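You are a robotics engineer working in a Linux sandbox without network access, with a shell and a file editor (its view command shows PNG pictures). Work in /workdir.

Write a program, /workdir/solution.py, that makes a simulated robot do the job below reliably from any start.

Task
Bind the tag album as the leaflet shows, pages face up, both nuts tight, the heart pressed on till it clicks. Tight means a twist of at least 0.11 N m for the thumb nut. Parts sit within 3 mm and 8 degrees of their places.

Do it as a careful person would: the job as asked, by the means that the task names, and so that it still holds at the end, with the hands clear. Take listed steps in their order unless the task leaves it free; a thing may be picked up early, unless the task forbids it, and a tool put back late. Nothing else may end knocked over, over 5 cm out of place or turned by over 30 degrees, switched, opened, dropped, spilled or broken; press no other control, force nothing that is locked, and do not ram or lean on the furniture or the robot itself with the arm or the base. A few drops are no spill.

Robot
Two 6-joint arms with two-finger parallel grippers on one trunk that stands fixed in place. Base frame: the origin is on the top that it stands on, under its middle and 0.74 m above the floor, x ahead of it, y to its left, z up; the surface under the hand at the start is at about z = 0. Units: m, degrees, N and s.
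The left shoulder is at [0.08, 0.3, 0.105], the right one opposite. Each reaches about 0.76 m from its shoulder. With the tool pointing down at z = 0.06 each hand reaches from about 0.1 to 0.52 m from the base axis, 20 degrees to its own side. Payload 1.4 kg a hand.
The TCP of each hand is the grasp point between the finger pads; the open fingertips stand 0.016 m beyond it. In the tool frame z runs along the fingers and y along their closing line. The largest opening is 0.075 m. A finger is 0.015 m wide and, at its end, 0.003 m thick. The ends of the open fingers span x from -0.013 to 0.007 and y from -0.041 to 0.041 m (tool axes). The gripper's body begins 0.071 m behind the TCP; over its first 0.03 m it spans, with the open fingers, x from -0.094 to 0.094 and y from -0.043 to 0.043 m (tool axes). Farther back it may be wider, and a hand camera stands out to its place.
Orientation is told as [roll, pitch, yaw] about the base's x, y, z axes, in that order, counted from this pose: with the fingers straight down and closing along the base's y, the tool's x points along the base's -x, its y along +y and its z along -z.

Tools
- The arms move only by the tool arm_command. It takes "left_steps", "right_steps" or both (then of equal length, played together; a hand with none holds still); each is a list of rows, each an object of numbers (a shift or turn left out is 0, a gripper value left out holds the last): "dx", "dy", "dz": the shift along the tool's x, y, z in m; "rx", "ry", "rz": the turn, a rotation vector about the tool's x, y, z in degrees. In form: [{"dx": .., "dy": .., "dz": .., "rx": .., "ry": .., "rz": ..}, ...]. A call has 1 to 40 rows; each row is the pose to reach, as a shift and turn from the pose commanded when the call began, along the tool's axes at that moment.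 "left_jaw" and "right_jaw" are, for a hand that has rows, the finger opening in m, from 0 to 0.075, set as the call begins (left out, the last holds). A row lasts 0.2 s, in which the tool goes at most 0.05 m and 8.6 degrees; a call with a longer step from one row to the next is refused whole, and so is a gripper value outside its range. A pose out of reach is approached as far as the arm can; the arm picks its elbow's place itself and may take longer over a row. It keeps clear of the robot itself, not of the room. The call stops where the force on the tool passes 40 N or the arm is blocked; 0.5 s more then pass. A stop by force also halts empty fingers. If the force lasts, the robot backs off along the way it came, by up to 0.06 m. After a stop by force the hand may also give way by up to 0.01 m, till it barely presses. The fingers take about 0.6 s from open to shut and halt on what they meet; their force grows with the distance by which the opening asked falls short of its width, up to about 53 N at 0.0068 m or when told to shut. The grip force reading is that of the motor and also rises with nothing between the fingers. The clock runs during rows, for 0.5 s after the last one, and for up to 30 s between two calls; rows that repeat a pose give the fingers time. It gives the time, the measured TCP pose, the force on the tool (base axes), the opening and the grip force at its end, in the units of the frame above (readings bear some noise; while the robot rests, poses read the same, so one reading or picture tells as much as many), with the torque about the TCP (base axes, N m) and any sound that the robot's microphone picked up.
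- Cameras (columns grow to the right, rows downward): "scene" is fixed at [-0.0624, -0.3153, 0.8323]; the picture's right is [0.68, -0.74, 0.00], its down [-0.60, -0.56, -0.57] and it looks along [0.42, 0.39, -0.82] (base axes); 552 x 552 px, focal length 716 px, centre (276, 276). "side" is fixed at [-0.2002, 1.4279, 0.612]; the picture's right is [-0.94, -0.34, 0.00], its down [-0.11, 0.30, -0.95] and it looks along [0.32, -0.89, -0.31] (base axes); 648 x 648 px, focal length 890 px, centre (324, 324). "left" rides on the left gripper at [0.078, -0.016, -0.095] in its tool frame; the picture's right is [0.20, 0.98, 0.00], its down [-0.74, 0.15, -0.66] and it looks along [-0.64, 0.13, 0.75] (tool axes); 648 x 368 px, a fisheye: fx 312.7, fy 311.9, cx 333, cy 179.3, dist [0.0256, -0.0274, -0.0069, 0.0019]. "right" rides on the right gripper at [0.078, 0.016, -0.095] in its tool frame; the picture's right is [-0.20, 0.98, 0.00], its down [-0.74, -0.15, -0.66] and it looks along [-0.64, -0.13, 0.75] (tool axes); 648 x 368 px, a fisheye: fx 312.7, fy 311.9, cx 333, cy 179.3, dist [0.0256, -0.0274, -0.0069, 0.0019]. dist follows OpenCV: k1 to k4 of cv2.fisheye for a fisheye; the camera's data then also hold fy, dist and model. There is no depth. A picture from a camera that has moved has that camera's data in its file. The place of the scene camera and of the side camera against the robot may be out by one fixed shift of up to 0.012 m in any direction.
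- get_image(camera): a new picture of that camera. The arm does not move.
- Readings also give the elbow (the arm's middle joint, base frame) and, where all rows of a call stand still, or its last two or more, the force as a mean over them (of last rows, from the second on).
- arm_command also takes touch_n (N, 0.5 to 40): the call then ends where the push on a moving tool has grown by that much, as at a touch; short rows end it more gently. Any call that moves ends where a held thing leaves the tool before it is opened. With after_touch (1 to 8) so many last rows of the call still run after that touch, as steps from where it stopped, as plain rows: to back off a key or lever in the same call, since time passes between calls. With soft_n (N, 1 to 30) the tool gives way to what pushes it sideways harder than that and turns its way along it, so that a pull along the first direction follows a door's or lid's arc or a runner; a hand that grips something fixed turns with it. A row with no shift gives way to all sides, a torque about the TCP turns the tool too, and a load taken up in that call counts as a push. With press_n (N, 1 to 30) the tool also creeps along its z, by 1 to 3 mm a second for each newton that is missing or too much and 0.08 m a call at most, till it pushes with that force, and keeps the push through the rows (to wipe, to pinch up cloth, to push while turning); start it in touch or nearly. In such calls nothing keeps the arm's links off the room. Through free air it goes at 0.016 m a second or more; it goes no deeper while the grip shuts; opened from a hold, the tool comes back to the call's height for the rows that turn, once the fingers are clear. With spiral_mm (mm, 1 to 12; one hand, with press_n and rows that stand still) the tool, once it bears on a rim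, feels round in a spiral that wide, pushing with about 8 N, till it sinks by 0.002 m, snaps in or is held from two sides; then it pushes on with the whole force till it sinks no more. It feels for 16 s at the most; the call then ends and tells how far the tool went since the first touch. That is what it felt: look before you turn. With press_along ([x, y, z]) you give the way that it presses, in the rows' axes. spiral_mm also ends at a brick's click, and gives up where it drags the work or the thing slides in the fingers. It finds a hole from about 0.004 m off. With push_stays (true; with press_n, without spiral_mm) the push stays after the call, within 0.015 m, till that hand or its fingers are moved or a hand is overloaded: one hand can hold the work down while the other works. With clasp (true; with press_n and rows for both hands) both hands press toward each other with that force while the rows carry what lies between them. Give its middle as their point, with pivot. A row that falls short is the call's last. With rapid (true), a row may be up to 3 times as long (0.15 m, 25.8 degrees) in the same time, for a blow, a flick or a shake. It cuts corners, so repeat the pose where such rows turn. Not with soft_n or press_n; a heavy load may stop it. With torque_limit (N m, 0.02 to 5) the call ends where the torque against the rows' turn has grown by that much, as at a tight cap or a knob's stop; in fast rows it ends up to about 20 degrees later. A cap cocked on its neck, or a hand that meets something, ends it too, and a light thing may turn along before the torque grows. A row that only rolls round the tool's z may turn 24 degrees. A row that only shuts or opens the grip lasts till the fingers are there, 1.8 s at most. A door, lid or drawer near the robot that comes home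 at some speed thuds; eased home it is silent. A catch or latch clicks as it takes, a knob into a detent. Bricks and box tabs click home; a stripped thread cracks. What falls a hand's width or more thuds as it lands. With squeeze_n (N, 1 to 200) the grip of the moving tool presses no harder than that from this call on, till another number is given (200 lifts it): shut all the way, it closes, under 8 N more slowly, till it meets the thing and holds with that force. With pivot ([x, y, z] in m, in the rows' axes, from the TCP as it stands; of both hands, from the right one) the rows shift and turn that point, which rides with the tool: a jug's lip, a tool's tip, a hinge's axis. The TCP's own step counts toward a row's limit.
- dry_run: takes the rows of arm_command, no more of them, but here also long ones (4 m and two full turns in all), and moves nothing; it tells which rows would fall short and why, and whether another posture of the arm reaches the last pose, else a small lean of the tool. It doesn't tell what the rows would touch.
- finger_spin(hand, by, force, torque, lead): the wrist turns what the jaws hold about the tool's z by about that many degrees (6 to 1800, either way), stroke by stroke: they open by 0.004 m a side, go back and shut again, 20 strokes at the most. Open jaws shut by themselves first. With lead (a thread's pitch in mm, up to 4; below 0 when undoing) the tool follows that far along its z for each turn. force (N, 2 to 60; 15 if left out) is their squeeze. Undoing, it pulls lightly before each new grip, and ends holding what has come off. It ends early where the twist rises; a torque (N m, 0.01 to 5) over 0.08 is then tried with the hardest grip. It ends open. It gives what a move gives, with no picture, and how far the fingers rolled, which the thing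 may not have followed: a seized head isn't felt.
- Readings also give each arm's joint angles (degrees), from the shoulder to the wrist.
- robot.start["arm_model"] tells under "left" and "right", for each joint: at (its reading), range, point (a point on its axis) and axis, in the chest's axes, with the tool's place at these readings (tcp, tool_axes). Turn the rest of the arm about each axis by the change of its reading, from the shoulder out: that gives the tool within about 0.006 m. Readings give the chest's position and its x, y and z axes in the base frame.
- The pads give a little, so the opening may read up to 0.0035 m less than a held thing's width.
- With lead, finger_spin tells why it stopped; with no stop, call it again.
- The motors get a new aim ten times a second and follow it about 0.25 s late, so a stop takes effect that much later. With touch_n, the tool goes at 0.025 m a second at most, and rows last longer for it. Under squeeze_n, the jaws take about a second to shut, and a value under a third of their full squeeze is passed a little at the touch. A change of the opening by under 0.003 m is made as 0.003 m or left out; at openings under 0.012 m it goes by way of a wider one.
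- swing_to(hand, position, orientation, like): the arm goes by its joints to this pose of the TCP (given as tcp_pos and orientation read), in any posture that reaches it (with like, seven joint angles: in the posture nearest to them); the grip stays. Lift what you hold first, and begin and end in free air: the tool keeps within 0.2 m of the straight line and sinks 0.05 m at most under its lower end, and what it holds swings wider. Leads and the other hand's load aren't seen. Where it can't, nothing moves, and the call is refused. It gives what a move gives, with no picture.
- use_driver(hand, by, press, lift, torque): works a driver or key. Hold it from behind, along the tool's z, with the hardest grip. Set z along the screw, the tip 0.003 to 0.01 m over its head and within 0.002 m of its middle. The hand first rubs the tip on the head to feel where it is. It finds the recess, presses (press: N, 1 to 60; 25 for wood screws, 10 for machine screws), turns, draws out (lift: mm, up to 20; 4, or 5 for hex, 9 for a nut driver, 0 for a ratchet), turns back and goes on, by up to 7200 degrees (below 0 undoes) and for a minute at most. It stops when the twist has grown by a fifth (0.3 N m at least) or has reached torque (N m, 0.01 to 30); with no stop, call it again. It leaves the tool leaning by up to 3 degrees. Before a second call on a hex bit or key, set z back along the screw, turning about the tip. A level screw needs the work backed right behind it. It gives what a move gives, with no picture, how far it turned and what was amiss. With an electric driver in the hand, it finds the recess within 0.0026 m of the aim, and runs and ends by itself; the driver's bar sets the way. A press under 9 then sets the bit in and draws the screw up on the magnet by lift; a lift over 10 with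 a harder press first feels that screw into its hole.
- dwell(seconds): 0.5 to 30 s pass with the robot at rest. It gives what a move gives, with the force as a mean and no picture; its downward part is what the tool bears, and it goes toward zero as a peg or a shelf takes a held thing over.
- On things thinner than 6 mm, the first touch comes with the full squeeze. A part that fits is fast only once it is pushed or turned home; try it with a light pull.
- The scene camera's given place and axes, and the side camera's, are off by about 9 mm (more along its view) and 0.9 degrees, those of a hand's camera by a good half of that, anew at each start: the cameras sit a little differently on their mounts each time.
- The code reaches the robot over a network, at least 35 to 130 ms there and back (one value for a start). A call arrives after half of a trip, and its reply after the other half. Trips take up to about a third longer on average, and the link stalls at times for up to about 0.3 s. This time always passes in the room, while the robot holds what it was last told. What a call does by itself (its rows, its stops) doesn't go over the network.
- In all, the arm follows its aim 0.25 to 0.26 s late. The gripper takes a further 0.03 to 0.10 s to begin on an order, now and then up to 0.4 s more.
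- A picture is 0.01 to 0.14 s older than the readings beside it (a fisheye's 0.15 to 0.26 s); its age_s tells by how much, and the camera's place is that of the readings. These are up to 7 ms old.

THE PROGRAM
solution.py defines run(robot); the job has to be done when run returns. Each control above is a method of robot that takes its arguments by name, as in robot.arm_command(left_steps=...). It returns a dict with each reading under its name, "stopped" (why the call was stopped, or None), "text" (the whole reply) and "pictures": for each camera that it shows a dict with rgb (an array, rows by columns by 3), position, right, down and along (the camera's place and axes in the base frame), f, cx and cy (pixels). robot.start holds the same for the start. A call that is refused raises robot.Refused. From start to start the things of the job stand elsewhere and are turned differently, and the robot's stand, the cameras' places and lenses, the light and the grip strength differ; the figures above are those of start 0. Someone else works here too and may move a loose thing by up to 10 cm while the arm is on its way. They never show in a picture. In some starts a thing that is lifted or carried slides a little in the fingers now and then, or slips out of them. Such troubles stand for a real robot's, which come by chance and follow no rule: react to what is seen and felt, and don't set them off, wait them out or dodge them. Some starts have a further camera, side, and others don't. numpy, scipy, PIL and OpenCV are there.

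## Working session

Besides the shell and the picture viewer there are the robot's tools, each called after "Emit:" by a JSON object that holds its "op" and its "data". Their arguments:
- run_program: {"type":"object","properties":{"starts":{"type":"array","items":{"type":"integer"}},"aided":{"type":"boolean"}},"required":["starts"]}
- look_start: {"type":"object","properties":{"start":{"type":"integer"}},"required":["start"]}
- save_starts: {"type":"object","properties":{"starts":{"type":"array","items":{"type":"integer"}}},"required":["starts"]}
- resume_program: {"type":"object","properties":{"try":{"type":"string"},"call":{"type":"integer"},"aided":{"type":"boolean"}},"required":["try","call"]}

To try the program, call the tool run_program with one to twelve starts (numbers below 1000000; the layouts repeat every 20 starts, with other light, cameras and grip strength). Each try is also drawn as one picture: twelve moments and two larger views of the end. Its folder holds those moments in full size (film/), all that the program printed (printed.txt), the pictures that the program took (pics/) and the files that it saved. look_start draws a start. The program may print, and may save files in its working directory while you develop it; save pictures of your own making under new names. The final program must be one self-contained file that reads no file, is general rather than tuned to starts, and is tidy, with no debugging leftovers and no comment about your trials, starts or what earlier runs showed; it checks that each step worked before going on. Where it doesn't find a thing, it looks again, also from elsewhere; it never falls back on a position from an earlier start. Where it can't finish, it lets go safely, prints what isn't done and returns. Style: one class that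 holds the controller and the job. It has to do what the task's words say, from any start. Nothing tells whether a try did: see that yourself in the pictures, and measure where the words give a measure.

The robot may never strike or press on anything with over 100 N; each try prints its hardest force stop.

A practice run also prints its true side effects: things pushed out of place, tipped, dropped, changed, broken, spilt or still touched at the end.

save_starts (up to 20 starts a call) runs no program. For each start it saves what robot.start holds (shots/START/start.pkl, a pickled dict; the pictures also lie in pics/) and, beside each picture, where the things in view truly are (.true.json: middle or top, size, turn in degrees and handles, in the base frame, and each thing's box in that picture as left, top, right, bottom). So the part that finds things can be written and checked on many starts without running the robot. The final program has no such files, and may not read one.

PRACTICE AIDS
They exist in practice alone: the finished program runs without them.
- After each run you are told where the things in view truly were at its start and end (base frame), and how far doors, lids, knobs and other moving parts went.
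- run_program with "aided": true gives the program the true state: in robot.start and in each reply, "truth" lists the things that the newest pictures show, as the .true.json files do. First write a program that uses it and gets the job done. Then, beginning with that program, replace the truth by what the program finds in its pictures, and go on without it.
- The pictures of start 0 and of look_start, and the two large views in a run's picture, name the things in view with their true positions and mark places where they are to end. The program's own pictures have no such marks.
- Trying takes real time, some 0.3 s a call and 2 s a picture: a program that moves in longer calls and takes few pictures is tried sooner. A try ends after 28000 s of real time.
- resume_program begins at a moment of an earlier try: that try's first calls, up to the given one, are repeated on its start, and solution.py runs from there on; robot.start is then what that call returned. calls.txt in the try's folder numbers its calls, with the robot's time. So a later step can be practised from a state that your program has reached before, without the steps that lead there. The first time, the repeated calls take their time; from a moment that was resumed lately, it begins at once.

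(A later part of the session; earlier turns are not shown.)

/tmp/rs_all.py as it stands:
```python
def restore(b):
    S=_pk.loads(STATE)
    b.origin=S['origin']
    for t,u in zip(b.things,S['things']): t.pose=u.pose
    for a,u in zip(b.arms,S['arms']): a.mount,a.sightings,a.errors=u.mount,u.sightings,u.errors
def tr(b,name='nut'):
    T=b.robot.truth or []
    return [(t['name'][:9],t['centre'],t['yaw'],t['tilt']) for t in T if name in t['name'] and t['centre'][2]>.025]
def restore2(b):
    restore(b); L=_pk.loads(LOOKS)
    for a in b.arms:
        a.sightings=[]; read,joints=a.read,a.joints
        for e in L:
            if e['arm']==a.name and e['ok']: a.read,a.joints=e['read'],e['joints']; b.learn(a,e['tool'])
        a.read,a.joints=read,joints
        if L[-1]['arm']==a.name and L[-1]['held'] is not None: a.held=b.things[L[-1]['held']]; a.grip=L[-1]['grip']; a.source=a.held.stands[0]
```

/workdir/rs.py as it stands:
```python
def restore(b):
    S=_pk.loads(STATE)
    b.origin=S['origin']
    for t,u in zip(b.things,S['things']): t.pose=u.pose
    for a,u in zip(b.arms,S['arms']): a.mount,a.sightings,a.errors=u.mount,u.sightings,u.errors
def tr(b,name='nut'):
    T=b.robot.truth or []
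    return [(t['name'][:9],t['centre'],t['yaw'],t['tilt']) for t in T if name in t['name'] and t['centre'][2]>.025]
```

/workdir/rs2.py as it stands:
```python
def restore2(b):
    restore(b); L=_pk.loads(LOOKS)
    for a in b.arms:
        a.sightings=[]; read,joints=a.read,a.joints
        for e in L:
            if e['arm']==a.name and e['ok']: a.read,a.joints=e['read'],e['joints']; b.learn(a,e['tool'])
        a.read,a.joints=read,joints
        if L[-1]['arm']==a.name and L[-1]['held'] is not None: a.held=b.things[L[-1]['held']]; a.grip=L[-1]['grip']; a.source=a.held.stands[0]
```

```bash
cd /workdir; ls; wc -l src/*.py; cat mk.sh; cat st2.sh
```

```text
__pycache__
al.py
ba.py
ba2.py
ba3.py
cal.pkl
dbg.py
devlib.py
e1.py
e10.py
e11.py
e12.py
e13.py
e2.py
e3.py
e4.py
e5.py
e6.py
e7.py
e8.py
e9.py
e_.py
ed.py
ev_n2.pkl
ev_n3.pkl
ev_new.pkl
ev_v8.pkl
evd.py
evs.py
ex1.py
ex10.py
ex11.py
ex12.py
ex13.py
ex14.py
ex15.py
ex16.py
ex17.py
ex18.py
ex19.py
ex2.py
ex20.py
ex21.py
ex22.py
ex3.py
ex4.py
ex5.py
ex6.py
ex7.py
ex8.py
ex9.py
feat.pkl
fing.pkl
fing2.pkl
g.json
kin.py
lf.py
lib.py
lw.py
mk.sh
mkset.py
mont.py
mv.py
nutlog.py
nuts.pkl
nutviews.pkl
ov.py
pics
q.py
raw.py
res.npy
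rp.py
rs.py
rs2.py
runs
sb.py
sb2.py
set.pkl
set_old.pkl
sh.py
shots
show.py
show2.py
slides.py
solution.py
src
src_v1
src_v2
src_v3
src_v4
src_v5
src_v6
src_v7
src_v8
src_v9
st.sh
st2.sh
start0
t1.py
t10.py
t11.py
t12.py
t2.py
t3.py
t4.py
t5.py
t6.py
t7.py
t8.py
t9.py
tk.py
ts.py
u1.py
u10.py
u11.py
u12.py
u2.py
u3.py
u4.py
u5.py
u6.py
u7.py
u8.py
u9.py
v
v1.py
v2.py
v3.py
v4.py
v5.py
v6.py
vis0.py
w1.py
w10.py
w11.py
w12.py
w13.py
w14.py
w15.py
w16.py
w2.py
w3.py
w4.py
w4o.py
w5.py
w6.py
w7.py
w8.py
w9.py
x1.py
x10.py
x11.py
x12.py
x13.py
x14.py
x15.py
x16.py
x17.py
x18.py
x19.py
x2.py
x3.py
x4.py
x5.py
x6.py
x7.py
x8.py
x9.py
y1.py
y2.py
y3.py
y4.py
y5.py
y6.py
y7.py
y8.py
   72 src/a_geometry.py
  138 src/b_kit.py
  462 src/c_vision.py
   73 src/d_arm.py
 1089 src/e_job.py
    4 src/f_run.py
 1838 total
#!/bin/bash
# mk.sh [extra]: builds solution.py
cd /workdir
if [ -z "$1" ]; then cat src/[a-z]_*.py > solution.py; else cat src/[a-z]_*.py dbg.py "$@" > solution.py; fi
python -m py_compile solution.py && wc -l solution.py
#!/bin/bash
# st2.sh RUN CALL ex.py : debug build with the state at a look of an earlier run inlined
cd /workdir; python - $1 $2 > /tmp/state_inline.py <<'P'
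import sys,pickle
run,n=sys.argv[1],int(sys.argv[2])
S=pickle.load(open(f'runs/{run}/state.pkl','rb')); L=[e for e in pickle.load(open(f'runs/{run}/log.pkl','rb')) if e['n']<=n]
e=L[-1]
for t,p in zip(S['things'],e['poses']): t.pose=p
print('STATE=%r'%pickle.dumps(S)); print('LOOKS=%r'%pickle.dumps([{k:x[k] for k in('arm','tool','read','joints','held','grip','ok')} for x in L]))
P
cat rs.py rs2.py > /tmp/rs_all.py; ./mk.sh /tmp/state_inline.py /tmp/rs_all.py $3
```

```bash
cd /workdir; cat src/a_geometry.py src/b_kit.py
```

```text
"""Binds the tag album.

Lengths are in mm. Poses are 4 x 4 matrices in the kit board's frame, whose
origin is the middle of its top, unless a name says otherwise. Every picture of
a hand camera is matched with a drawn model of the kit. That tells where the
hand truly is, where the parts lie and how a held part sits in the fingers.
"""
from itertools import groupby, islice, product
from types import SimpleNamespace as Record

import cv2
import numpy as np
from numpy.linalg import inv, norm
from scipy.optimize import linprog
from scipy.spatial.transform import Rotation

# ------------------------------------------------------------------ geometry

DOWN = np.diag([-1., 1., -1., 1.])  # the tool with its fingers straight down


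def twist(step):
    """The pose that has this shift and rotation vector."""
    pose = np.eye(4)
    pose[:3, :3] = cv2.Rodrigues(np.array(step[3:], float))[0]
    pose[:3, 3] = step[:3]
    return pose


def untwist(pose):
    return np.r_[pose[:3, 3], Rotation.from_matrix(pose[:3, :3]).as_rotvec()]


def frame(x=0., y=0., z=0., yaw=0., pitch=0., roll=0.):
    pose = np.eye(4)
    pose[:3, :3] = Rotation.from_euler('ZYX', [yaw, pitch, roll], degrees=True).as_matrix()
    pose[:3, 3] = x, y, z
    return pose


def apply(pose, points):
    return np.asarray(points) @ pose[:3, :3].T + pose[:3, 3]


def nudge(pose, step):
    """The pose shifted and turned about its own origin, along the outer axes."""
    moved = twist(step) @ pose
    moved[:3, 3] = pose[:3, 3] + step[:3]
    return moved


def gap(pose, goal):
    """The step that nudges the pose to the goal."""
    return np.r_[goal[:3, 3] - pose[:3, 3], untwist(goal @ inv(pose))[3:]]


def raised(pose, height):
    return frame(z=height) @ pose


def heading(pose):
    return np.degrees(np.arctan2(pose[1, 0], pose[0, 0]))


def tilt(pose):
    return np.degrees(np.arccos(np.clip(abs(pose[2, 2]), 0, 1)))


def sigma(shift, rise, lean, turn):
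    """Uncertainty of a pose: sideways and up in mm, in tilt and in heading in degrees."""
    return np.r_[shift, shift, rise, np.radians([lean, lean, turn])]


# ------------------------------------------------------------------- the kit

GREY, DESK, WOOD, KRAFT = (175, 177, 173), (190, 165, 120), (180, 140, 100), (165, 128, 88)
CREAM, WHITE, DARK, BRASS = (228, 228, 218), (222, 225, 228), (45, 42, 42), (150, 112, 28)
ROSE, NAVY, LEAF, RED = (165, 65, 95), (58, 72, 122), (70, 128, 92), (165, 50, 65)
PAGES = dict(  # colour and tags, in the leaflet's order
    green=((80, 148, 102), (('heart', ROSE), ('disc', NAVY), ('card', LEAF))),
    blue=((75, 118, 185), (('heart', LEAF), ('disc', ROSE), ('card', NAVY))),
    pink=((232, 165, 188), (('card', NAVY), ('heart', LEAF), ('disc', ROSE))))
NEST = frame(-35)
SEAT = 8.  # height of the rails and bars on which the flat parts wait
STRIP_SEATS = [frame(-65, -115 - 46 * k, SEAT, 90) for k in range(4)]
SHEET_SEATS = [frame(x, y, SEAT) for x, y in ((5, 200), (-95, 200), (100, 200), (95, -195))]
SHEET, STRIP, COVER_LABEL = 3., 4., 5.8  # thicknesses
POSTS = np.array([[19., 40., 0.], [19., -40., 0.]])
POST_TOP = 37.2
LEDGE = 30.  # where the thread ends on the posts; holes that are off centre catch there
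STACK_TOP = 30.5  # where the nuts bear on the front cover
SLOT = (-8.5, -30.9)
NUT_HEIGHT, COLLAR, NUT_FACE = 12., 7.5, 9.05  # and the radii of its foot and of its top
HEART_HEIGHT, PEG = 9., 5.
HEART_REST = frame(z=5.3, pitch=26)  # a loose heart leans on its peg and its lobes


def line(start, end, count):
    return np.linspace(start, end, count, endpoint=False)


def arc(x, y, radius, start, end, count):
    angle = np.radians(line(start, end, count))
    return np.c_[x + radius * np.cos(angle), y + radius * np.sin(angle)]


def lift(outline, z):
    return np.c_[outline, np.full(len(outline), z)]


def put(outline, x, y, yaw=0):
    return apply(frame(x, y, 0, yaw), lift(outline, 0))[:, :2]


def disc(radius, count=16):
    return arc(0, 0, radius, 0, 360, count)


def box(length, width, corner=0, step=3.2):
    sides = []
    for k, (a, b) in enumerate([(length / 2, width / 2), (width / 2, length / 2)] * 2):
        side = line((a, corner - b), (a, b - corner), max(2, round(2 * (b - corner) / step)))
        if corner:
            side = np.vstack([side, arc(a - corner, b - corner, corner, 0, 90, 3)])
        sides.append(put(side, 0, 0, 90 * k))
    return np.vstack(sides)


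def heart(x, y, radius, tip):
    """Two round lobes at (x, +-y), and their tangents to a tip on the -x side."""
    start = -np.degrees(np.arcsin(y / radius))
    end = 360 + np.degrees(np.arctan2(-y, -tip - x) - np.arccos(radius / np.hypot(x + tip, y)))
    half = np.vstack([arc(x, y, radius, start, end, 11), np.linspace(arc(x, y, radius, end, end, 1)[0], (-tip, 0), 8)])
    return np.vstack([half, half[-2:0:-1] * [1, -1]])


def prism(outline, low, high, colour, marks=(), weight=.7, shade=.62, shiny=False):
    """An upright prism with flat marks on its top. The weight says how far its edges are trusted."""
    return Record(outline=outline, low=low, high=high, colour=np.array(colour, float),
                  marks=marks, weight=weight, shade=shade, shiny=shiny)


def corners(shape):
    return np.vstack([lift(block.outline, z) for block in shape for z in (block.low, block.high)])


def laid(shape, pose):
    """This pose shifted so that the shape touches the ground, with its middle over the origin."""
    points = apply(pose, corners(shape))
    return frame(*-(points.min(0) + points.max(0))[:2] / 2, -points[:, 2].min()) @ pose


def holes(x):
    return [(put(disc(3.5), x, y), DARK) for y in POSTS[:, 1]]


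def sheet_shape(colour, label_height, marks, pierced=True):
    return [prism(box(56, 112, 3), 0, SHEET, colour, holes(POSTS[0, 0]) if pierced else (), .5),
            prism(put(box(33, 100), -8.5, 0), SHEET, SHEET + label_height, CREAM, marks)]


def tag_marks(tags):
    outlines = dict(disc=disc(13.55, 28), card=box(24.1, 28.15, 5.8), heart=heart(5, 7.27, 7.53, 12.6))
    return [(put(outlines[kind], -8.45, y, yaw), colour)
            for (kind, colour), y, yaw in zip(tags, (32, 0, -32), (-6, 1, 8))]


def board_shape():
    return [prism(box(300, 560, step=8), -11, 0, GREY, weight=.5)]


def fittings_shape():
    rails = [put(box(7.8, 170), x, -184) for x in (-33, -97)]
    bars = [put(box(39.3, 10), seat[0, 3] - 2, seat[1, 3] + y) for seat, y in product(SHEET_SEATS, (24, -24))]
    socket = prism(put(box(20.5, 24), 90, 0), 0, 8.4, WOOD, [(put(box(6.2, 9.6), 90, 0), DARK)], .5)
    return [prism(outline, 0, SEAT, WOOD, weight=.5) for outline in rails + bars] + [socket]


def nest_shape():
    ends = [put(box(73.1, 7.8), 0, y) for y in (60.55, -60.55)]
    sides = [put(box(7.8, 22.5), x, y) for x, y in product((32.65, -32.65), (45.4, -45.4))]
    return [prism(wall, 0, 5.8, WOOD, weight=.5) for wall in ends + sides]


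def posts_shape():
    """In short lengths, so that the parts on them are drawn in between."""
    levels = np.linspace(SHEET, POST_TOP - 1.8, 12)
    lengths = [(2.92, low, high) for low, high in zip(levels, levels[1:])] + [(2.35, POST_TOP - .5, POST_TOP - .2)]
    return [prism(put(disc(radius, 20), x, y), low, high, BRASS, shade=.9)
            for (x, y, _), (radius, low, high) in product(POSTS, lengths)]


def strip_shape():
    return [prism(box(16.15, 112, 3), 0, STRIP, WHITE, holes(0))]


def nut_shape():
    """A collar that widens to the knurled wheel, and its flat top."""
    face, bore = np.multiply(BRASS, .8), [(disc(3.07), DARK)]
    return [prism(disc(COLLAR, 28), 0, .6, face, bore, 1.2, 1.25, True),
            prism(disc(8.1, 28), .6, 1.8, BRASS, weight=.4, shade=.95, shiny=True),
            prism(disc(9.1, 28), 1.8, 3, BRASS, weight=.4, shade=.95, shiny=True),
            prism(disc(10.05, 28), 3, NUT_HEIGHT - .6, BRASS, weight=1, shade=.95, shiny=True),
            prism(disc(NUT_FACE, 28), NUT_HEIGHT - .6, NUT_HEIGHT, face, bore, 1.2, 1.25, True)]


def heart_shape():
    return [prism(box(4, 7), -PEG, 0, np.multiply(RED, .6), weight=0),
            prism(heart(4.9, 6.94, 7.23, 12), 0, HEART_HEIGHT, RED, weight=1, shiny=True)]
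```

```bash
cd /workdir; cat src/d_arm.py
```

```text
# ---------------------------------------------------------------- kinematics

JOINTS = [0, 1, 3, 4, 5, 6]  # the third of the seven readings is no joint
STRAIGHT = np.radians(14)  # the elbow's reading when the arm is stretched out

# How far the truth may lie from the readings: by offsets of the joints, of the
# tool and of the shoulder, and by the sag of four joints for each N m.
ERROR_SIGMA = np.r_[np.radians([2] * 6), sigma(4, 4, 1.2, 1.2), sigma(12, 8, 1.2, 2), [.01] * 4]


def make_chain(model, chest):
    axes = np.array(model['axis'])[JOINTS] @ chest[:3, :3].T
    tool = np.eye(4)
    tool[:3, :3] = Rotation.from_matrix(np.transpose(model['tool_axes'])).as_matrix()
    tool[:3, 3] = np.array(model['tcp']) * 1000
    return Record(axes=axes / norm(axes, axis=1)[:, None], tool=chest @ tool,
                  points=apply(chest, np.array(model['point'])[JOINTS] * 1000),
                  at=np.radians(model['at'])[JOINTS], limits=np.radians(model['range'])[JOINTS])


def forward(chain, joints):
    """The tool's pose in the base frame, how each joint moves it, and where the joints are."""
    pose, axes, points = np.eye(4), [], []
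    for axis, point, angle in zip(chain.axes, chain.points, joints - chain.at):
        axes.append(pose[:3, :3] @ axis)
        points.append(apply(pose, point))
        turn = twist(np.r_[0, 0, 0, axis * angle])
        turn[:3, 3] = point - turn[:3, :3] @ point
        pose = pose @ turn
    pose = pose @ chain.tool
    return pose, np.c_[np.cross(axes, pose[:3, 3] - points), axes].T, np.array(points)


def inverse(chain, pose):
    """The elbow-up joint angles for a pose in the base frame, or None. Limits are not checked."""
    joints = chain.at.copy()
    outward = pose[:3, 3] - chain.points[0]
    joints[0] = np.arctan2(outward[1], outward[0]) * chain.axes[0, 2]
    joints[5] += heading(pose @ inv(forward(chain, joints)[0])) * np.pi / 180 * np.sign(chain.axes[5, 2])
    for _ in range(25):
        reached, jacobian, _ = forward(chain, joints)
        miss = gap(reached, pose)
        if norm(miss[:3]) < .05 and norm(miss[3:]) < 1e-3:
            return (joints + np.pi) % (2 * np.pi) - np.pi
        change = np.linalg.lstsq(jacobian, miss, rcond=None)[0]
        joints += change / max(1, abs(change).max() / .4)
        if joints[2] < STRAIGHT:
            break
    return None


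def leeway(chain, pose):
    """The degrees to a joint's limit or the mm to the arm's full stretch at a pose, whichever are fewer."""
    joints = inverse(chain, pose)
    if joints is None:
        return -180
    shoulder, elbow, wrist = forward(chain, joints)[2][1:4]
    slack = norm(elbow - shoulder) + norm(wrist - elbow) - norm(wrist - shoulder)
    return min(slack, *np.degrees(np.minimum(joints - chain.limits[:, 0], chain.limits[:, 1] - joints)))


def error_terms(chain, joints):
    """How each source of error listed in ERROR_SIGMA nudges the true tool from where it is read."""
    pose, jacobian, points = forward(chain, joints)
    masses = [((points[1] + points[2]) / 2, 1.2, 1), ((points[2] + points[3]) / 2, 1., 2),
              (points[4], .4, 3), (apply(pose, [0, 0, -120]), .9, 5)]
    loads = [sum(np.cross(place - points[k], [0, 0, -.00981 * mass]) @ jacobian[3:, k]
                 for place, mass, link in masses if link >= k) for k in range(1, 5)]
    shoulder = np.eye(6)
    shoulder[:3, 3:] = np.cross(np.eye(3), pose[:3, 3] - points[0]).T
    return np.c_[jacobian, np.kron(np.eye(2), pose[:3, :3]), shoulder, jacobian[:, 1:5] * loads]
```

```bash
cd /workdir; sed -n 1,380p src/e_job.py
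```

```text
# ------------------------------------------------------------------- the job

TIP = 17.  # how far the fingertips stand beyond the TCP, with a mm to spare
BODY = np.array([(x, y, np.interp(x, (-100, 10, 106), (-55, -58, -97)))  # the fingers' roots and the camera
                 for x, y in product(np.linspace(-100, 106, 21), np.linspace(-46, 46, 9))])
TRAVEL_HEIGHT = 100.  # of an empty hand's TCP, in the base frame
CLEARANCE = 13.  # under a load
OPEN_BY = (16, 9)  # how much wider than a part the fingers open to take it, if there is room and if not
SQUEEZE = 15  # N
PRESS = 30  # N, at the most, on the heart
SHAKE = (.9, -.8, .7, -.6, .5, -.42, .34, -.26, .18, -.1, 0, 0, 0)  # degrees; lets the joints' friction go
DIPS = np.array([(0, 0), (-.4, 0), (-.4, .8), (-.4, -.8), (.5, 0), (-1, 0), (.3, .8), (.3, -.8),  # places to try
                 (-1, -.8), (-1, .8), (0, -1.6), (0, 1.6), (.9, 0), (0, 0)])
OPEN_PLACES = [frame(x, y) for x, y in product((45, 15, 75), (-85, 85, -115, 115))]  # to lay a part by
TRIES = 20  # for each step
FAR = (20, 14, 10, 6, 3, 2, 2)  # reaches of a fit, in pixels, for a part that may be well off
LEANS = (31, -47)  # the hand's steepest, with its camera high and low; from one to the other it tips a part over
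TURNED = sigma(4, .5, 2, 12)  # how a part may lie whose heading is hard to tell
GUIDED = sigma(.5, 5, 6, .5)  # how a part may lie that the posts or the slot hold in place
THREADED = sigma(.45, 5, .5, .01)  # and a nut on its post
TIGHT = (.2, .14)  # N m beyond a free nut's twist: the aim, and the least that will do; 0.11 is asked for
JOINT_LAG = np.radians([.2, .35, .3, .3, .15, .1])  # by which friction holds moving joints back


def finger_points(opening):
    """Points all over the fingers, in the tool's frame."""
    ridges = fingers(opening) + [0, 0, TIP - FINGER_DEPTHS[0]]
    shares = np.linspace(0, 1, 5)[:, None, None, None, None]
    rings = ridges + shares * (np.roll(ridges, 1, 1) - ridges)
    return (rings[..., :-1, :] + shares[..., None] * np.diff(rings, axis=3)).reshape(-1, 3)


def hand_points(opening):
    return np.vstack([finger_points(opening), BODY])


def grips(headings, depth, leans=(0,), shifts=(0,), middle=0.):
    """Poses of the tool on a part, plainest first, with the fingertips at a depth over its foot."""
    poses, skin = [], finger_points(0)
    for lean, shift, yaw in sorted(product(leans, shifts, headings), key=lambda g: 2 * abs(g[0]) + abs(g[1])):
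        turned = frame(0, 0, 0, yaw, lean) @ DOWN
        pad = apply(turned, [0, 0, TIP - 3])
        poses.append(frame(middle - pad[0], shift - pad[1], depth - apply(turned, skin)[:, 2].min()) @ turned)
    return poses


def headroom(points, height):
    """How far the points stay above the things, whose height is told by this function."""
    return (points[:, 2] - height(points)).min()


def free_grips(part, start, choice, opening, height):
    """Those grips, numbered and deepest first, that still get a hold when raised clear of the things around."""
    hand, free = np.vstack([hand_points(wide) for wide in np.linspace(opening, min(opening, part.width + 3), 3)]), []
    for number, grip in enumerate(choice):
        rise = max(0, -.5 - headroom(apply(start @ grip, hand), height))
        if rise < part.play:
            free.append((round(rise), number, inv(start) @ raised(start, rise) @ grip))
    return [entry[1:] for entry in sorted(free)]


def either_way(*values):
    return [0] + [sign * value for value, sign in product(values, (-1, 1))]


def make_part(name, shape, pose, width, marks, **traits):
    """A loose part. It has grips to fit it with, and spare grips to take it to one of its stands."""
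    usual = dict(rests=[np.eye(4)],  # how it lies on a level top: right side up, then fallen over
                 waist=(0, 0, 0),  # where it is gripped when it has fallen over
                 headings=range(-180, 180, 10),  # at which it is sought
                 is_round=False,
                 rolls=(),  # by which it may lean sideways on something
                 spread=sigma(4, 2, 2, 5),  # how far it may be from where it is expected
                 slide=sigma(1.5, 1.5, 3, 2),  # how far it may slide in the fingers
                 glare=0,  # how much of its colour it may lose where it shines
                 blur=0,  # a slide that is too small to tell
                 play=3,  # how much higher than planned it may be gripped
                 glimpsed=False,  # whether it has only been seen from afar
                 setbacks=0,
                 used=[],  # grips with which it has been taken
                 likely=[],  # poses that it may have fallen into
                 missed=[])  # poses at which it turned out not to be
    return Record(name=name, shape=shape, pose=pose, width=width, marks=marks, **{**usual, **traits})


def make_strips():
    """The last strip is held by its upper half: the fingers may not reach under it on the stack."""
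    shape, leans = strip_shape(), either_way(12, 24)
    stands = [place @ frame(yaw=yaw) for yaw, place in product((0, 180), STRIP_SEATS)]
    stands += [place @ frame(yaw=yaw) for yaw, place in product((0, 180, 90, -90), OPEN_PLACES)]
    return [make_part('spine strip', shape, seat, 16, POSTS * [0, 1, 0], headings=range(-90, 90, 5), play=1.5 - depth,
                      rolls=(-50, -25, 25, 50),
                      grips=grips((90, -90), depth, leans, either_way(14)),
                      spare=grips((90, -90), depth, leans, either_way(14, 28, 42)), stands=stands)
            for seat, depth in zip(STRIP_SEATS, (-2.5, -2.5, -2.5, .5))]


def make_sheets():
    choice, spare = (grips((90, -90), -2, either_way(12, 24), either_way(20, 38, *more)) for more in ([], [46]))
    stands = [seat @ frame(yaw=yaw) for yaw, seat in product((0, 90, -90, 180), SHEET_SEATS)]
    stands += [frame(-65, y, SEAT, yaw) for y, yaw in product((-125, -160), (90, -90))]  # across the strips' rails
    traits = dict(play=2.8, grips=choice, spare=spare, stands=stands)
    shapes = {name + ' page': sheet_shape(colour, 3.5, tag_marks(tags)) for name, (colour, tags) in PAGES.items()}
    shapes['front cover'] = sheet_shape(KRAFT, COVER_LABEL, [(put(box(5.7, 9.2), *SLOT), DARK)])
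    return [make_part(name, shapes[name], seat, 56, POSTS, **traits) for name, seat in zip(shapes, SHEET_SEATS)]


def make_nuts():
    """A nut may fall on its top or on its side."""
    around, shape = range(-180, 180, 30), nut_shape()
    traits = dict(rests=[np.eye(4)] + [laid(shape, frame(pitch=pitch)) for pitch in (180, 90)], waist=(0, 0, 7),
                  is_round=True, headings=[0], spread=sigma(4, .4, 1, .01), slide=sigma(.4, 1.5, 1, .01),
                  blur=.8, glare=.4, twists=[], started=False,
                  grips=grips(around, 3), spare=grips(around, 3, (0, -12, -24)),
                  stands=[place @ frame(yaw=yaw) for place, yaw in product(OPEN_PLACES, either_way(90))])
    return [make_part('thumb nut', shape, None, 20, np.zeros((1, 3)), **traits) for _ in POSTS]


def make_heart():
    """It may fall on its face, or come to stand on its lobes or on a straight edge.

    Its last spare grips take it by such an edge and the opposite lobe.
    """
    shape, leans, edge = heart_shape(), either_way(13, 26, 39), 45.6
    rests = [HEART_REST] + [laid(shape, frame(pitch=pitch) @ frame(yaw=yaw))
                            for pitch, yaw in ((180, 0), (90, 0), (90, 90 + edge), (90, -90 - edge))]
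    slanted = [frame(1.4, -3.5 * side, 0, edge * side) @ grip for grip in grips((0, 180), 2, leans) for side in (1, -1)]
    return make_part('heart', shape, None, 27, np.array([[0, 3.5, -PEG], [0, -3.5, -PEG]]),
                     rests=rests, waist=(5, 0, 4.5), spread=TURNED, slide=sigma(.6, 1.2, 3, 2), blur=1, glare=.75,
                     grips=grips((0, 180), 2, either_way(13, 26), middle=5),
                     spare=grips((0, 180), 2, leans, middle=5) + slanted,
                     stands=[place @ frame(yaw=yaw) for place, yaw in product(OPEN_PLACES, either_way(45, 90))])


def paced(poses, stride):
    """Rows through these poses, eased in and out, at most a stride apart."""
    steps = [gap(a, b) for a, b in zip(poses, poses[1:])]
    marks = np.cumsum([0] + [max(norm(s[:3]) / stride, np.degrees(norm(s[3:])) / 7.5, 1e-3) for s in steps])
    count = int(np.ceil(marks[-1] * np.pi / 2))
    places = np.interp(marks[-1] * (1 - np.cos(np.arange(1, count) * np.pi / count)) / 2, marks, range(len(poses)))
    return [nudge(poses[int(place)], steps[int(place)] * (place % 1)) for place in places] + poses[-1:]


def shaken(pose, size):
    """Rows that rock the tool about its TCP, less and less."""
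    axis = pose[:3, :3] @ [1, 1, 0] + [0, 0, 1.5]
    return [nudge(pose, np.r_[0, 0, 0, axis * np.radians(angle * size)]) for angle in SHAKE]


def misfit(part, goal):
    """How far the part's holes or its peg lie beside those of the goal, and how far above them."""
    miss = apply(part.pose, part.marks) - apply(goal, part.marks)
    return norm(miss[:, :2], axis=1).max(), miss[abs(miss[:, 2]).argmax(), 2]


def hangs(part):
    """How high the higher of a flat part's holes is."""
    return apply(part.pose, part.marks)[:, 2].max()


def rest_of(part):
    """That one of its ways to lie which is nearest to how the part is turned."""
    return max(part.rests, key=lambda rest: rest[2, :3] @ part.pose[2, :3])


def plan_of(part):
    """The frame of the surface on which the part lies."""
    return part.pose @ inv(rest_of(part))


def may_be_upset(part):
    return part.setbacks > 0 and len(part.rests) > 1


def stands_round(part, rest):
    """Whether the part, lying in this way, is the same from all sides."""
    return part.is_round and tilt(rest) < 45


def footprint(part, margin):
    """A grid over the part's ground plan and a margin around it."""
    half = abs(corners(part.shape)[:, :2]).max(0) + margin
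    return lift(np.array(list(product(*(np.linspace(-side, side, int(side / 2) + 2) for side in half)))), 0)


def dropped(part, plan, height):
    """The pose in which a part comes to rest over a place of the ground plan, given the height of things."""
    patch = footprint(part, -3)
    x, y, z = linprog([0, 0, 1], -patch - [0, 0, 1], -height(apply(plan, patch)), bounds=(None, None)).x
    return plan @ frame(z=z, pitch=-np.degrees(np.arctan(x)), roll=np.degrees(np.arctan(y))) @ part.rests[0]


class Setback(Exception):
    """A step has not worked."""


def posture(arm, read):
    """The joint angles for a pose, or for one a little nearer the shoulder if it is just out of reach."""
    inward = np.r_[arm.chain.points[1] - read[:3, 3], 0, 0, 0]
    for share in (0, .02, .05):
        joints = inverse(arm.chain, nudge(read, share * inward))
        if joints is not None:
            return joints
    raise Setback('a place is out of reach')


class AlbumBinder:
    """Holds the robot, what is known of the kit, and the steps of the job."""

    def __init__(self, robot):
        self.robot = robot
        chest = frame(*np.array(robot.start['chest position']) * 1000)
        chest[:3, :3] = np.transpose(robot.start['chest axes'])
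        self.arms = [Record(name=name, side=side, chain=make_chain(robot.start['arm_model'][name], chest),
                            mount=None, held=None, grip=None, source=None, engaged=None, parked=False,
                            sightings=[], errors=np.zeros(len(ERROR_SIGMA)), free_twists=[.07] * 5)
                     for name, side in (('left', 1), ('right', -1))]
        self.take_readings(robot.start)
        for arm in self.arms:
            arm.aim = arm.read
        self.origin = None  # the board's pose in the base frame
        self.clicked = False

        self.board = Record(shape=board_shape(), pose=np.eye(4))
        self.nest = Record(shape=nest_shape(), pose=NEST)
        self.fixed = [self.board, self.nest, Record(shape=fittings_shape(), pose=np.eye(4))]
        self.back = Record(shape=sheet_shape(KRAFT, 3.5, tag_marks(PAGES['green'][1]), False), pose=NEST)
        self.posts = Record(shape=posts_shape(), pose=NEST)
        self.strips, self.sheets, self.nuts, self.heart = make_strips(), make_sheets(), make_nuts(), make_heart()
        self.cover = self.sheets[-1]
        self.things = [*self.fixed, self.back, self.posts, *self.strips, *self.sheets, *self.nuts, self.heart]

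    # ---- where the hands are

    def take_readings(self, reply):
        for arm in self.arms:
            roll, pitch, yaw = reply[arm.name + '_orientation']
            arm.read = frame(*np.array(reply[arm.name + '_tcp_pos']) * 1000, yaw, pitch, roll) @ DOWN
            arm.joints = np.radians(reply[arm.name + '_joint angles'])[JOINTS]
            arm.opening = reply[arm.name + '_gripper_width'] * 1000

    def learn(self, arm, tool):
        """Learns from a sighting of the tool how the arm's readings err."""
        terms, error = error_terms(arm.chain, arm.joints), gap(arm.read, self.origin @ tool)
        arm.sightings.append(Record(joints=arm.joints, terms=terms, error=error))
        noise = sigma(.7, .5, .15, .2)
        slopes = np.vstack([seen.terms / noise[:, None] for seen in arm.sightings])
        errors = np.concatenate([seen.error / noise for seen in arm.sightings])
        arm.errors = np.linalg.solve(slopes.T @ slopes + np.diag(ERROR_SIGMA ** -2), slopes.T @ errors)

    def reading_error(self, arm, joints):
        """The learnt error, and near the last sighting also what that left unexplained."""
        error = error_terms(arm.chain, joints) @ arm.errors
        for last in arm.sightings[-1:]:
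            nearness = np.exp(-norm(np.degrees(joints - last.joints) / 40) ** 2)
            error += nearness * (last.error - last.terms @ arm.errors)
        return error

    def tool(self, arm):
        """Where the tool truly is."""
        return inv(self.origin) @ nudge(arm.read, self.reading_error(arm, arm.joints))

    def as_read(self, arm, tool):
        """What the readings will be with the tool truly at this pose."""
        true = self.origin @ tool
        read = nudge(true, -self.reading_error(arm, arm.joints))
        for _ in range(2):
            read = nudge(true, -self.reading_error(arm, posture(arm, read)))
        return read

    # ---- moving

    @staticmethod
    def rows(arm, poses):
        """The poses as steps from the aim. Turns go on past half a circle."""
        steps = [np.zeros(6)]
        for pose in poses:
            step = untwist(inv(arm.aim) @ pose) * np.repeat([.001, 180 / np.pi], 3)
            if norm(step[3:] - steps[-1][3:]) > 180:
                step[3:] *= 1 - 360 / norm(step[3:])
            steps.append(step)
        return {arm.name + '_steps': [dict(zip(('dx', 'dy', 'dz', 'rx', 'ry', 'rz'), s.tolist())) for s in steps[1:]]}

    def command(self, arm, poses, opening=None, **options):
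        """Runs through poses given as readings. Gives the last reply."""
        if opening is not None:
            options[arm.name + '_jaw'] = min(opening, 75) / 1000
        arm.parked = False
        for first in range(0, len(poses), 40):
            some = poses[first:first + 40]
            reply = self.robot.arm_command(**self.rows(arm, some), **options)
            self.take_readings(reply)
            self.clicked |= any(sound in (reply.get('heard') or '') for sound in ('snap', 'click'))
            if reply['stopped']:
                arm.aim = arm.read
                break
            arm.aim = some[-1]
        return reply

    def over(self, arm, read):
        """A pose at travel height over this one, leaning outward as far as reach demands."""
        pose = raised(read, max(0, TRAVEL_HEIGHT - read[2, 3]))
        outward = (read[:3, 3] - arm.chain.points[0]) * [1, 1, 0]
        axis = np.cross(outward, [0, 0, 1]) / norm(outward)
        for lean in range(0, 40, 4):
            leaning = nudge(pose, np.r_[0, 0, 0, axis * np.radians(lean)])
            if leeway(arm.chain, leaning) > 2:
                return leaning
        raise Setback('a place is out of reach')

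    def route(self, arm, read):
        """Poses up from where the hand is, across by the joints, and down to a pose."""
        start, end = (posture(arm, self.over(arm, pose)) for pose in (arm.aim, read))
        across = [forward(arm.chain, joints)[0] for joints in np.linspace(start, end, 10)]
        return [arm.aim, *(raised(pose, max(0, TRAVEL_HEIGHT - pose[2, 3])) for pose in across), read]

    def settle(self, arm, poses, shake, opening=None, free=True):
        """Runs through the poses and rocks to rest. In free air, the next move makes up for what it ends short."""
        reply = self.command(arm, poses + shaken(poses[-1], shake), opening)
        if reply['stopped']:
            raise Setback(f"the {arm.name} arm was stopped: {reply['stopped']}")
        short = gap(arm.aim, arm.read)
        arm.aim = nudge(arm.aim, free * short * (1 if norm(short[:3]) > 2.5 else .5))

    def travel(self, arm, read, opening=None):
        """Takes the tool over the kit to a pose given as a reading."""
        self.settle(arm, paced(self.route(arm, read), 36), .8, opening)

    def carry(self, arm, tool):
        """Takes the tool to a true pose, with its load a finger's width over whatever lies on the way."""
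        read, height = self.as_read(arm, tool), self.terrain(arm.held, 12)
        load = np.vstack([hand_points(arm.held.width), apply(inv(arm.grip), footprint(arm.held, 0))])
        poses, needs = [], []
        for joints in np.linspace(posture(arm, arm.aim), posture(arm, read), 40):
            poses.append(forward(arm.chain, joints)[0])
            points = apply(inv(self.origin) @ nudge(poses[-1], self.reading_error(arm, joints)), load)
            needs.append(poses[-1][2, 3] + CLEARANCE + (np.maximum(height(points), NUT_HEIGHT) - points[:, 2]).max())
        places = np.array(poses)[:, :2, 3]
        levels = [np.max(needs - norm(places - place, axis=1)) for place in places]
        across = [raised(pose, level - pose[2, 3]) for pose, level in zip(poses, levels)]
        self.settle(arm, paced([arm.aim, *across, read], 20), .8)

    def approach(self, arm, tool, stride):
        return paced([arm.aim, self.as_read(arm, tool)], stride)

    def move(self, arm, tool, shake=1., stride=8):
        """Takes the tool straight to a true pose near by."""
        self.settle(arm, self.approach(arm, tool, stride), shake)

    def guide(self, arm, goal, stride=2):
        """Takes the held part straight to a pose where it may touch something, and looks."""
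        self.settle(arm, self.approach(arm, goal @ arm.grip, stride), .6, free=False)
        self.look(arm)

    def push(self, arm):
        """Presses straight down, ever harder, till it clicks, and lets up."""
        start = arm.aim
        for depth in np.arange(3, 6 + 2 * PRESS, 3):
            reply = self.command(arm, shaken(raised(start, -depth), .4))
            if self.clicked or reply['stopped'] or reply[arm.name + '_force'][2] > PRESS:
                break
        self.command(arm, paced([arm.aim, start], 6))

    def park(self, arm):
        if not arm.parked:
            self.travel(arm, frame(270, 390 * arm.side, 165, 15 * arm.side, -12) @ DOWN)
            arm.parked = True

    def clear_for(self, arm):
        for other in self.arms:
            if other is not arm:
                self.park(other)

    # ---- seeing

    def known(self, *without):
        return [t for t in self.things if t.pose is not None and not any(t is other for other in without)]

    def picture(self, arm):
```

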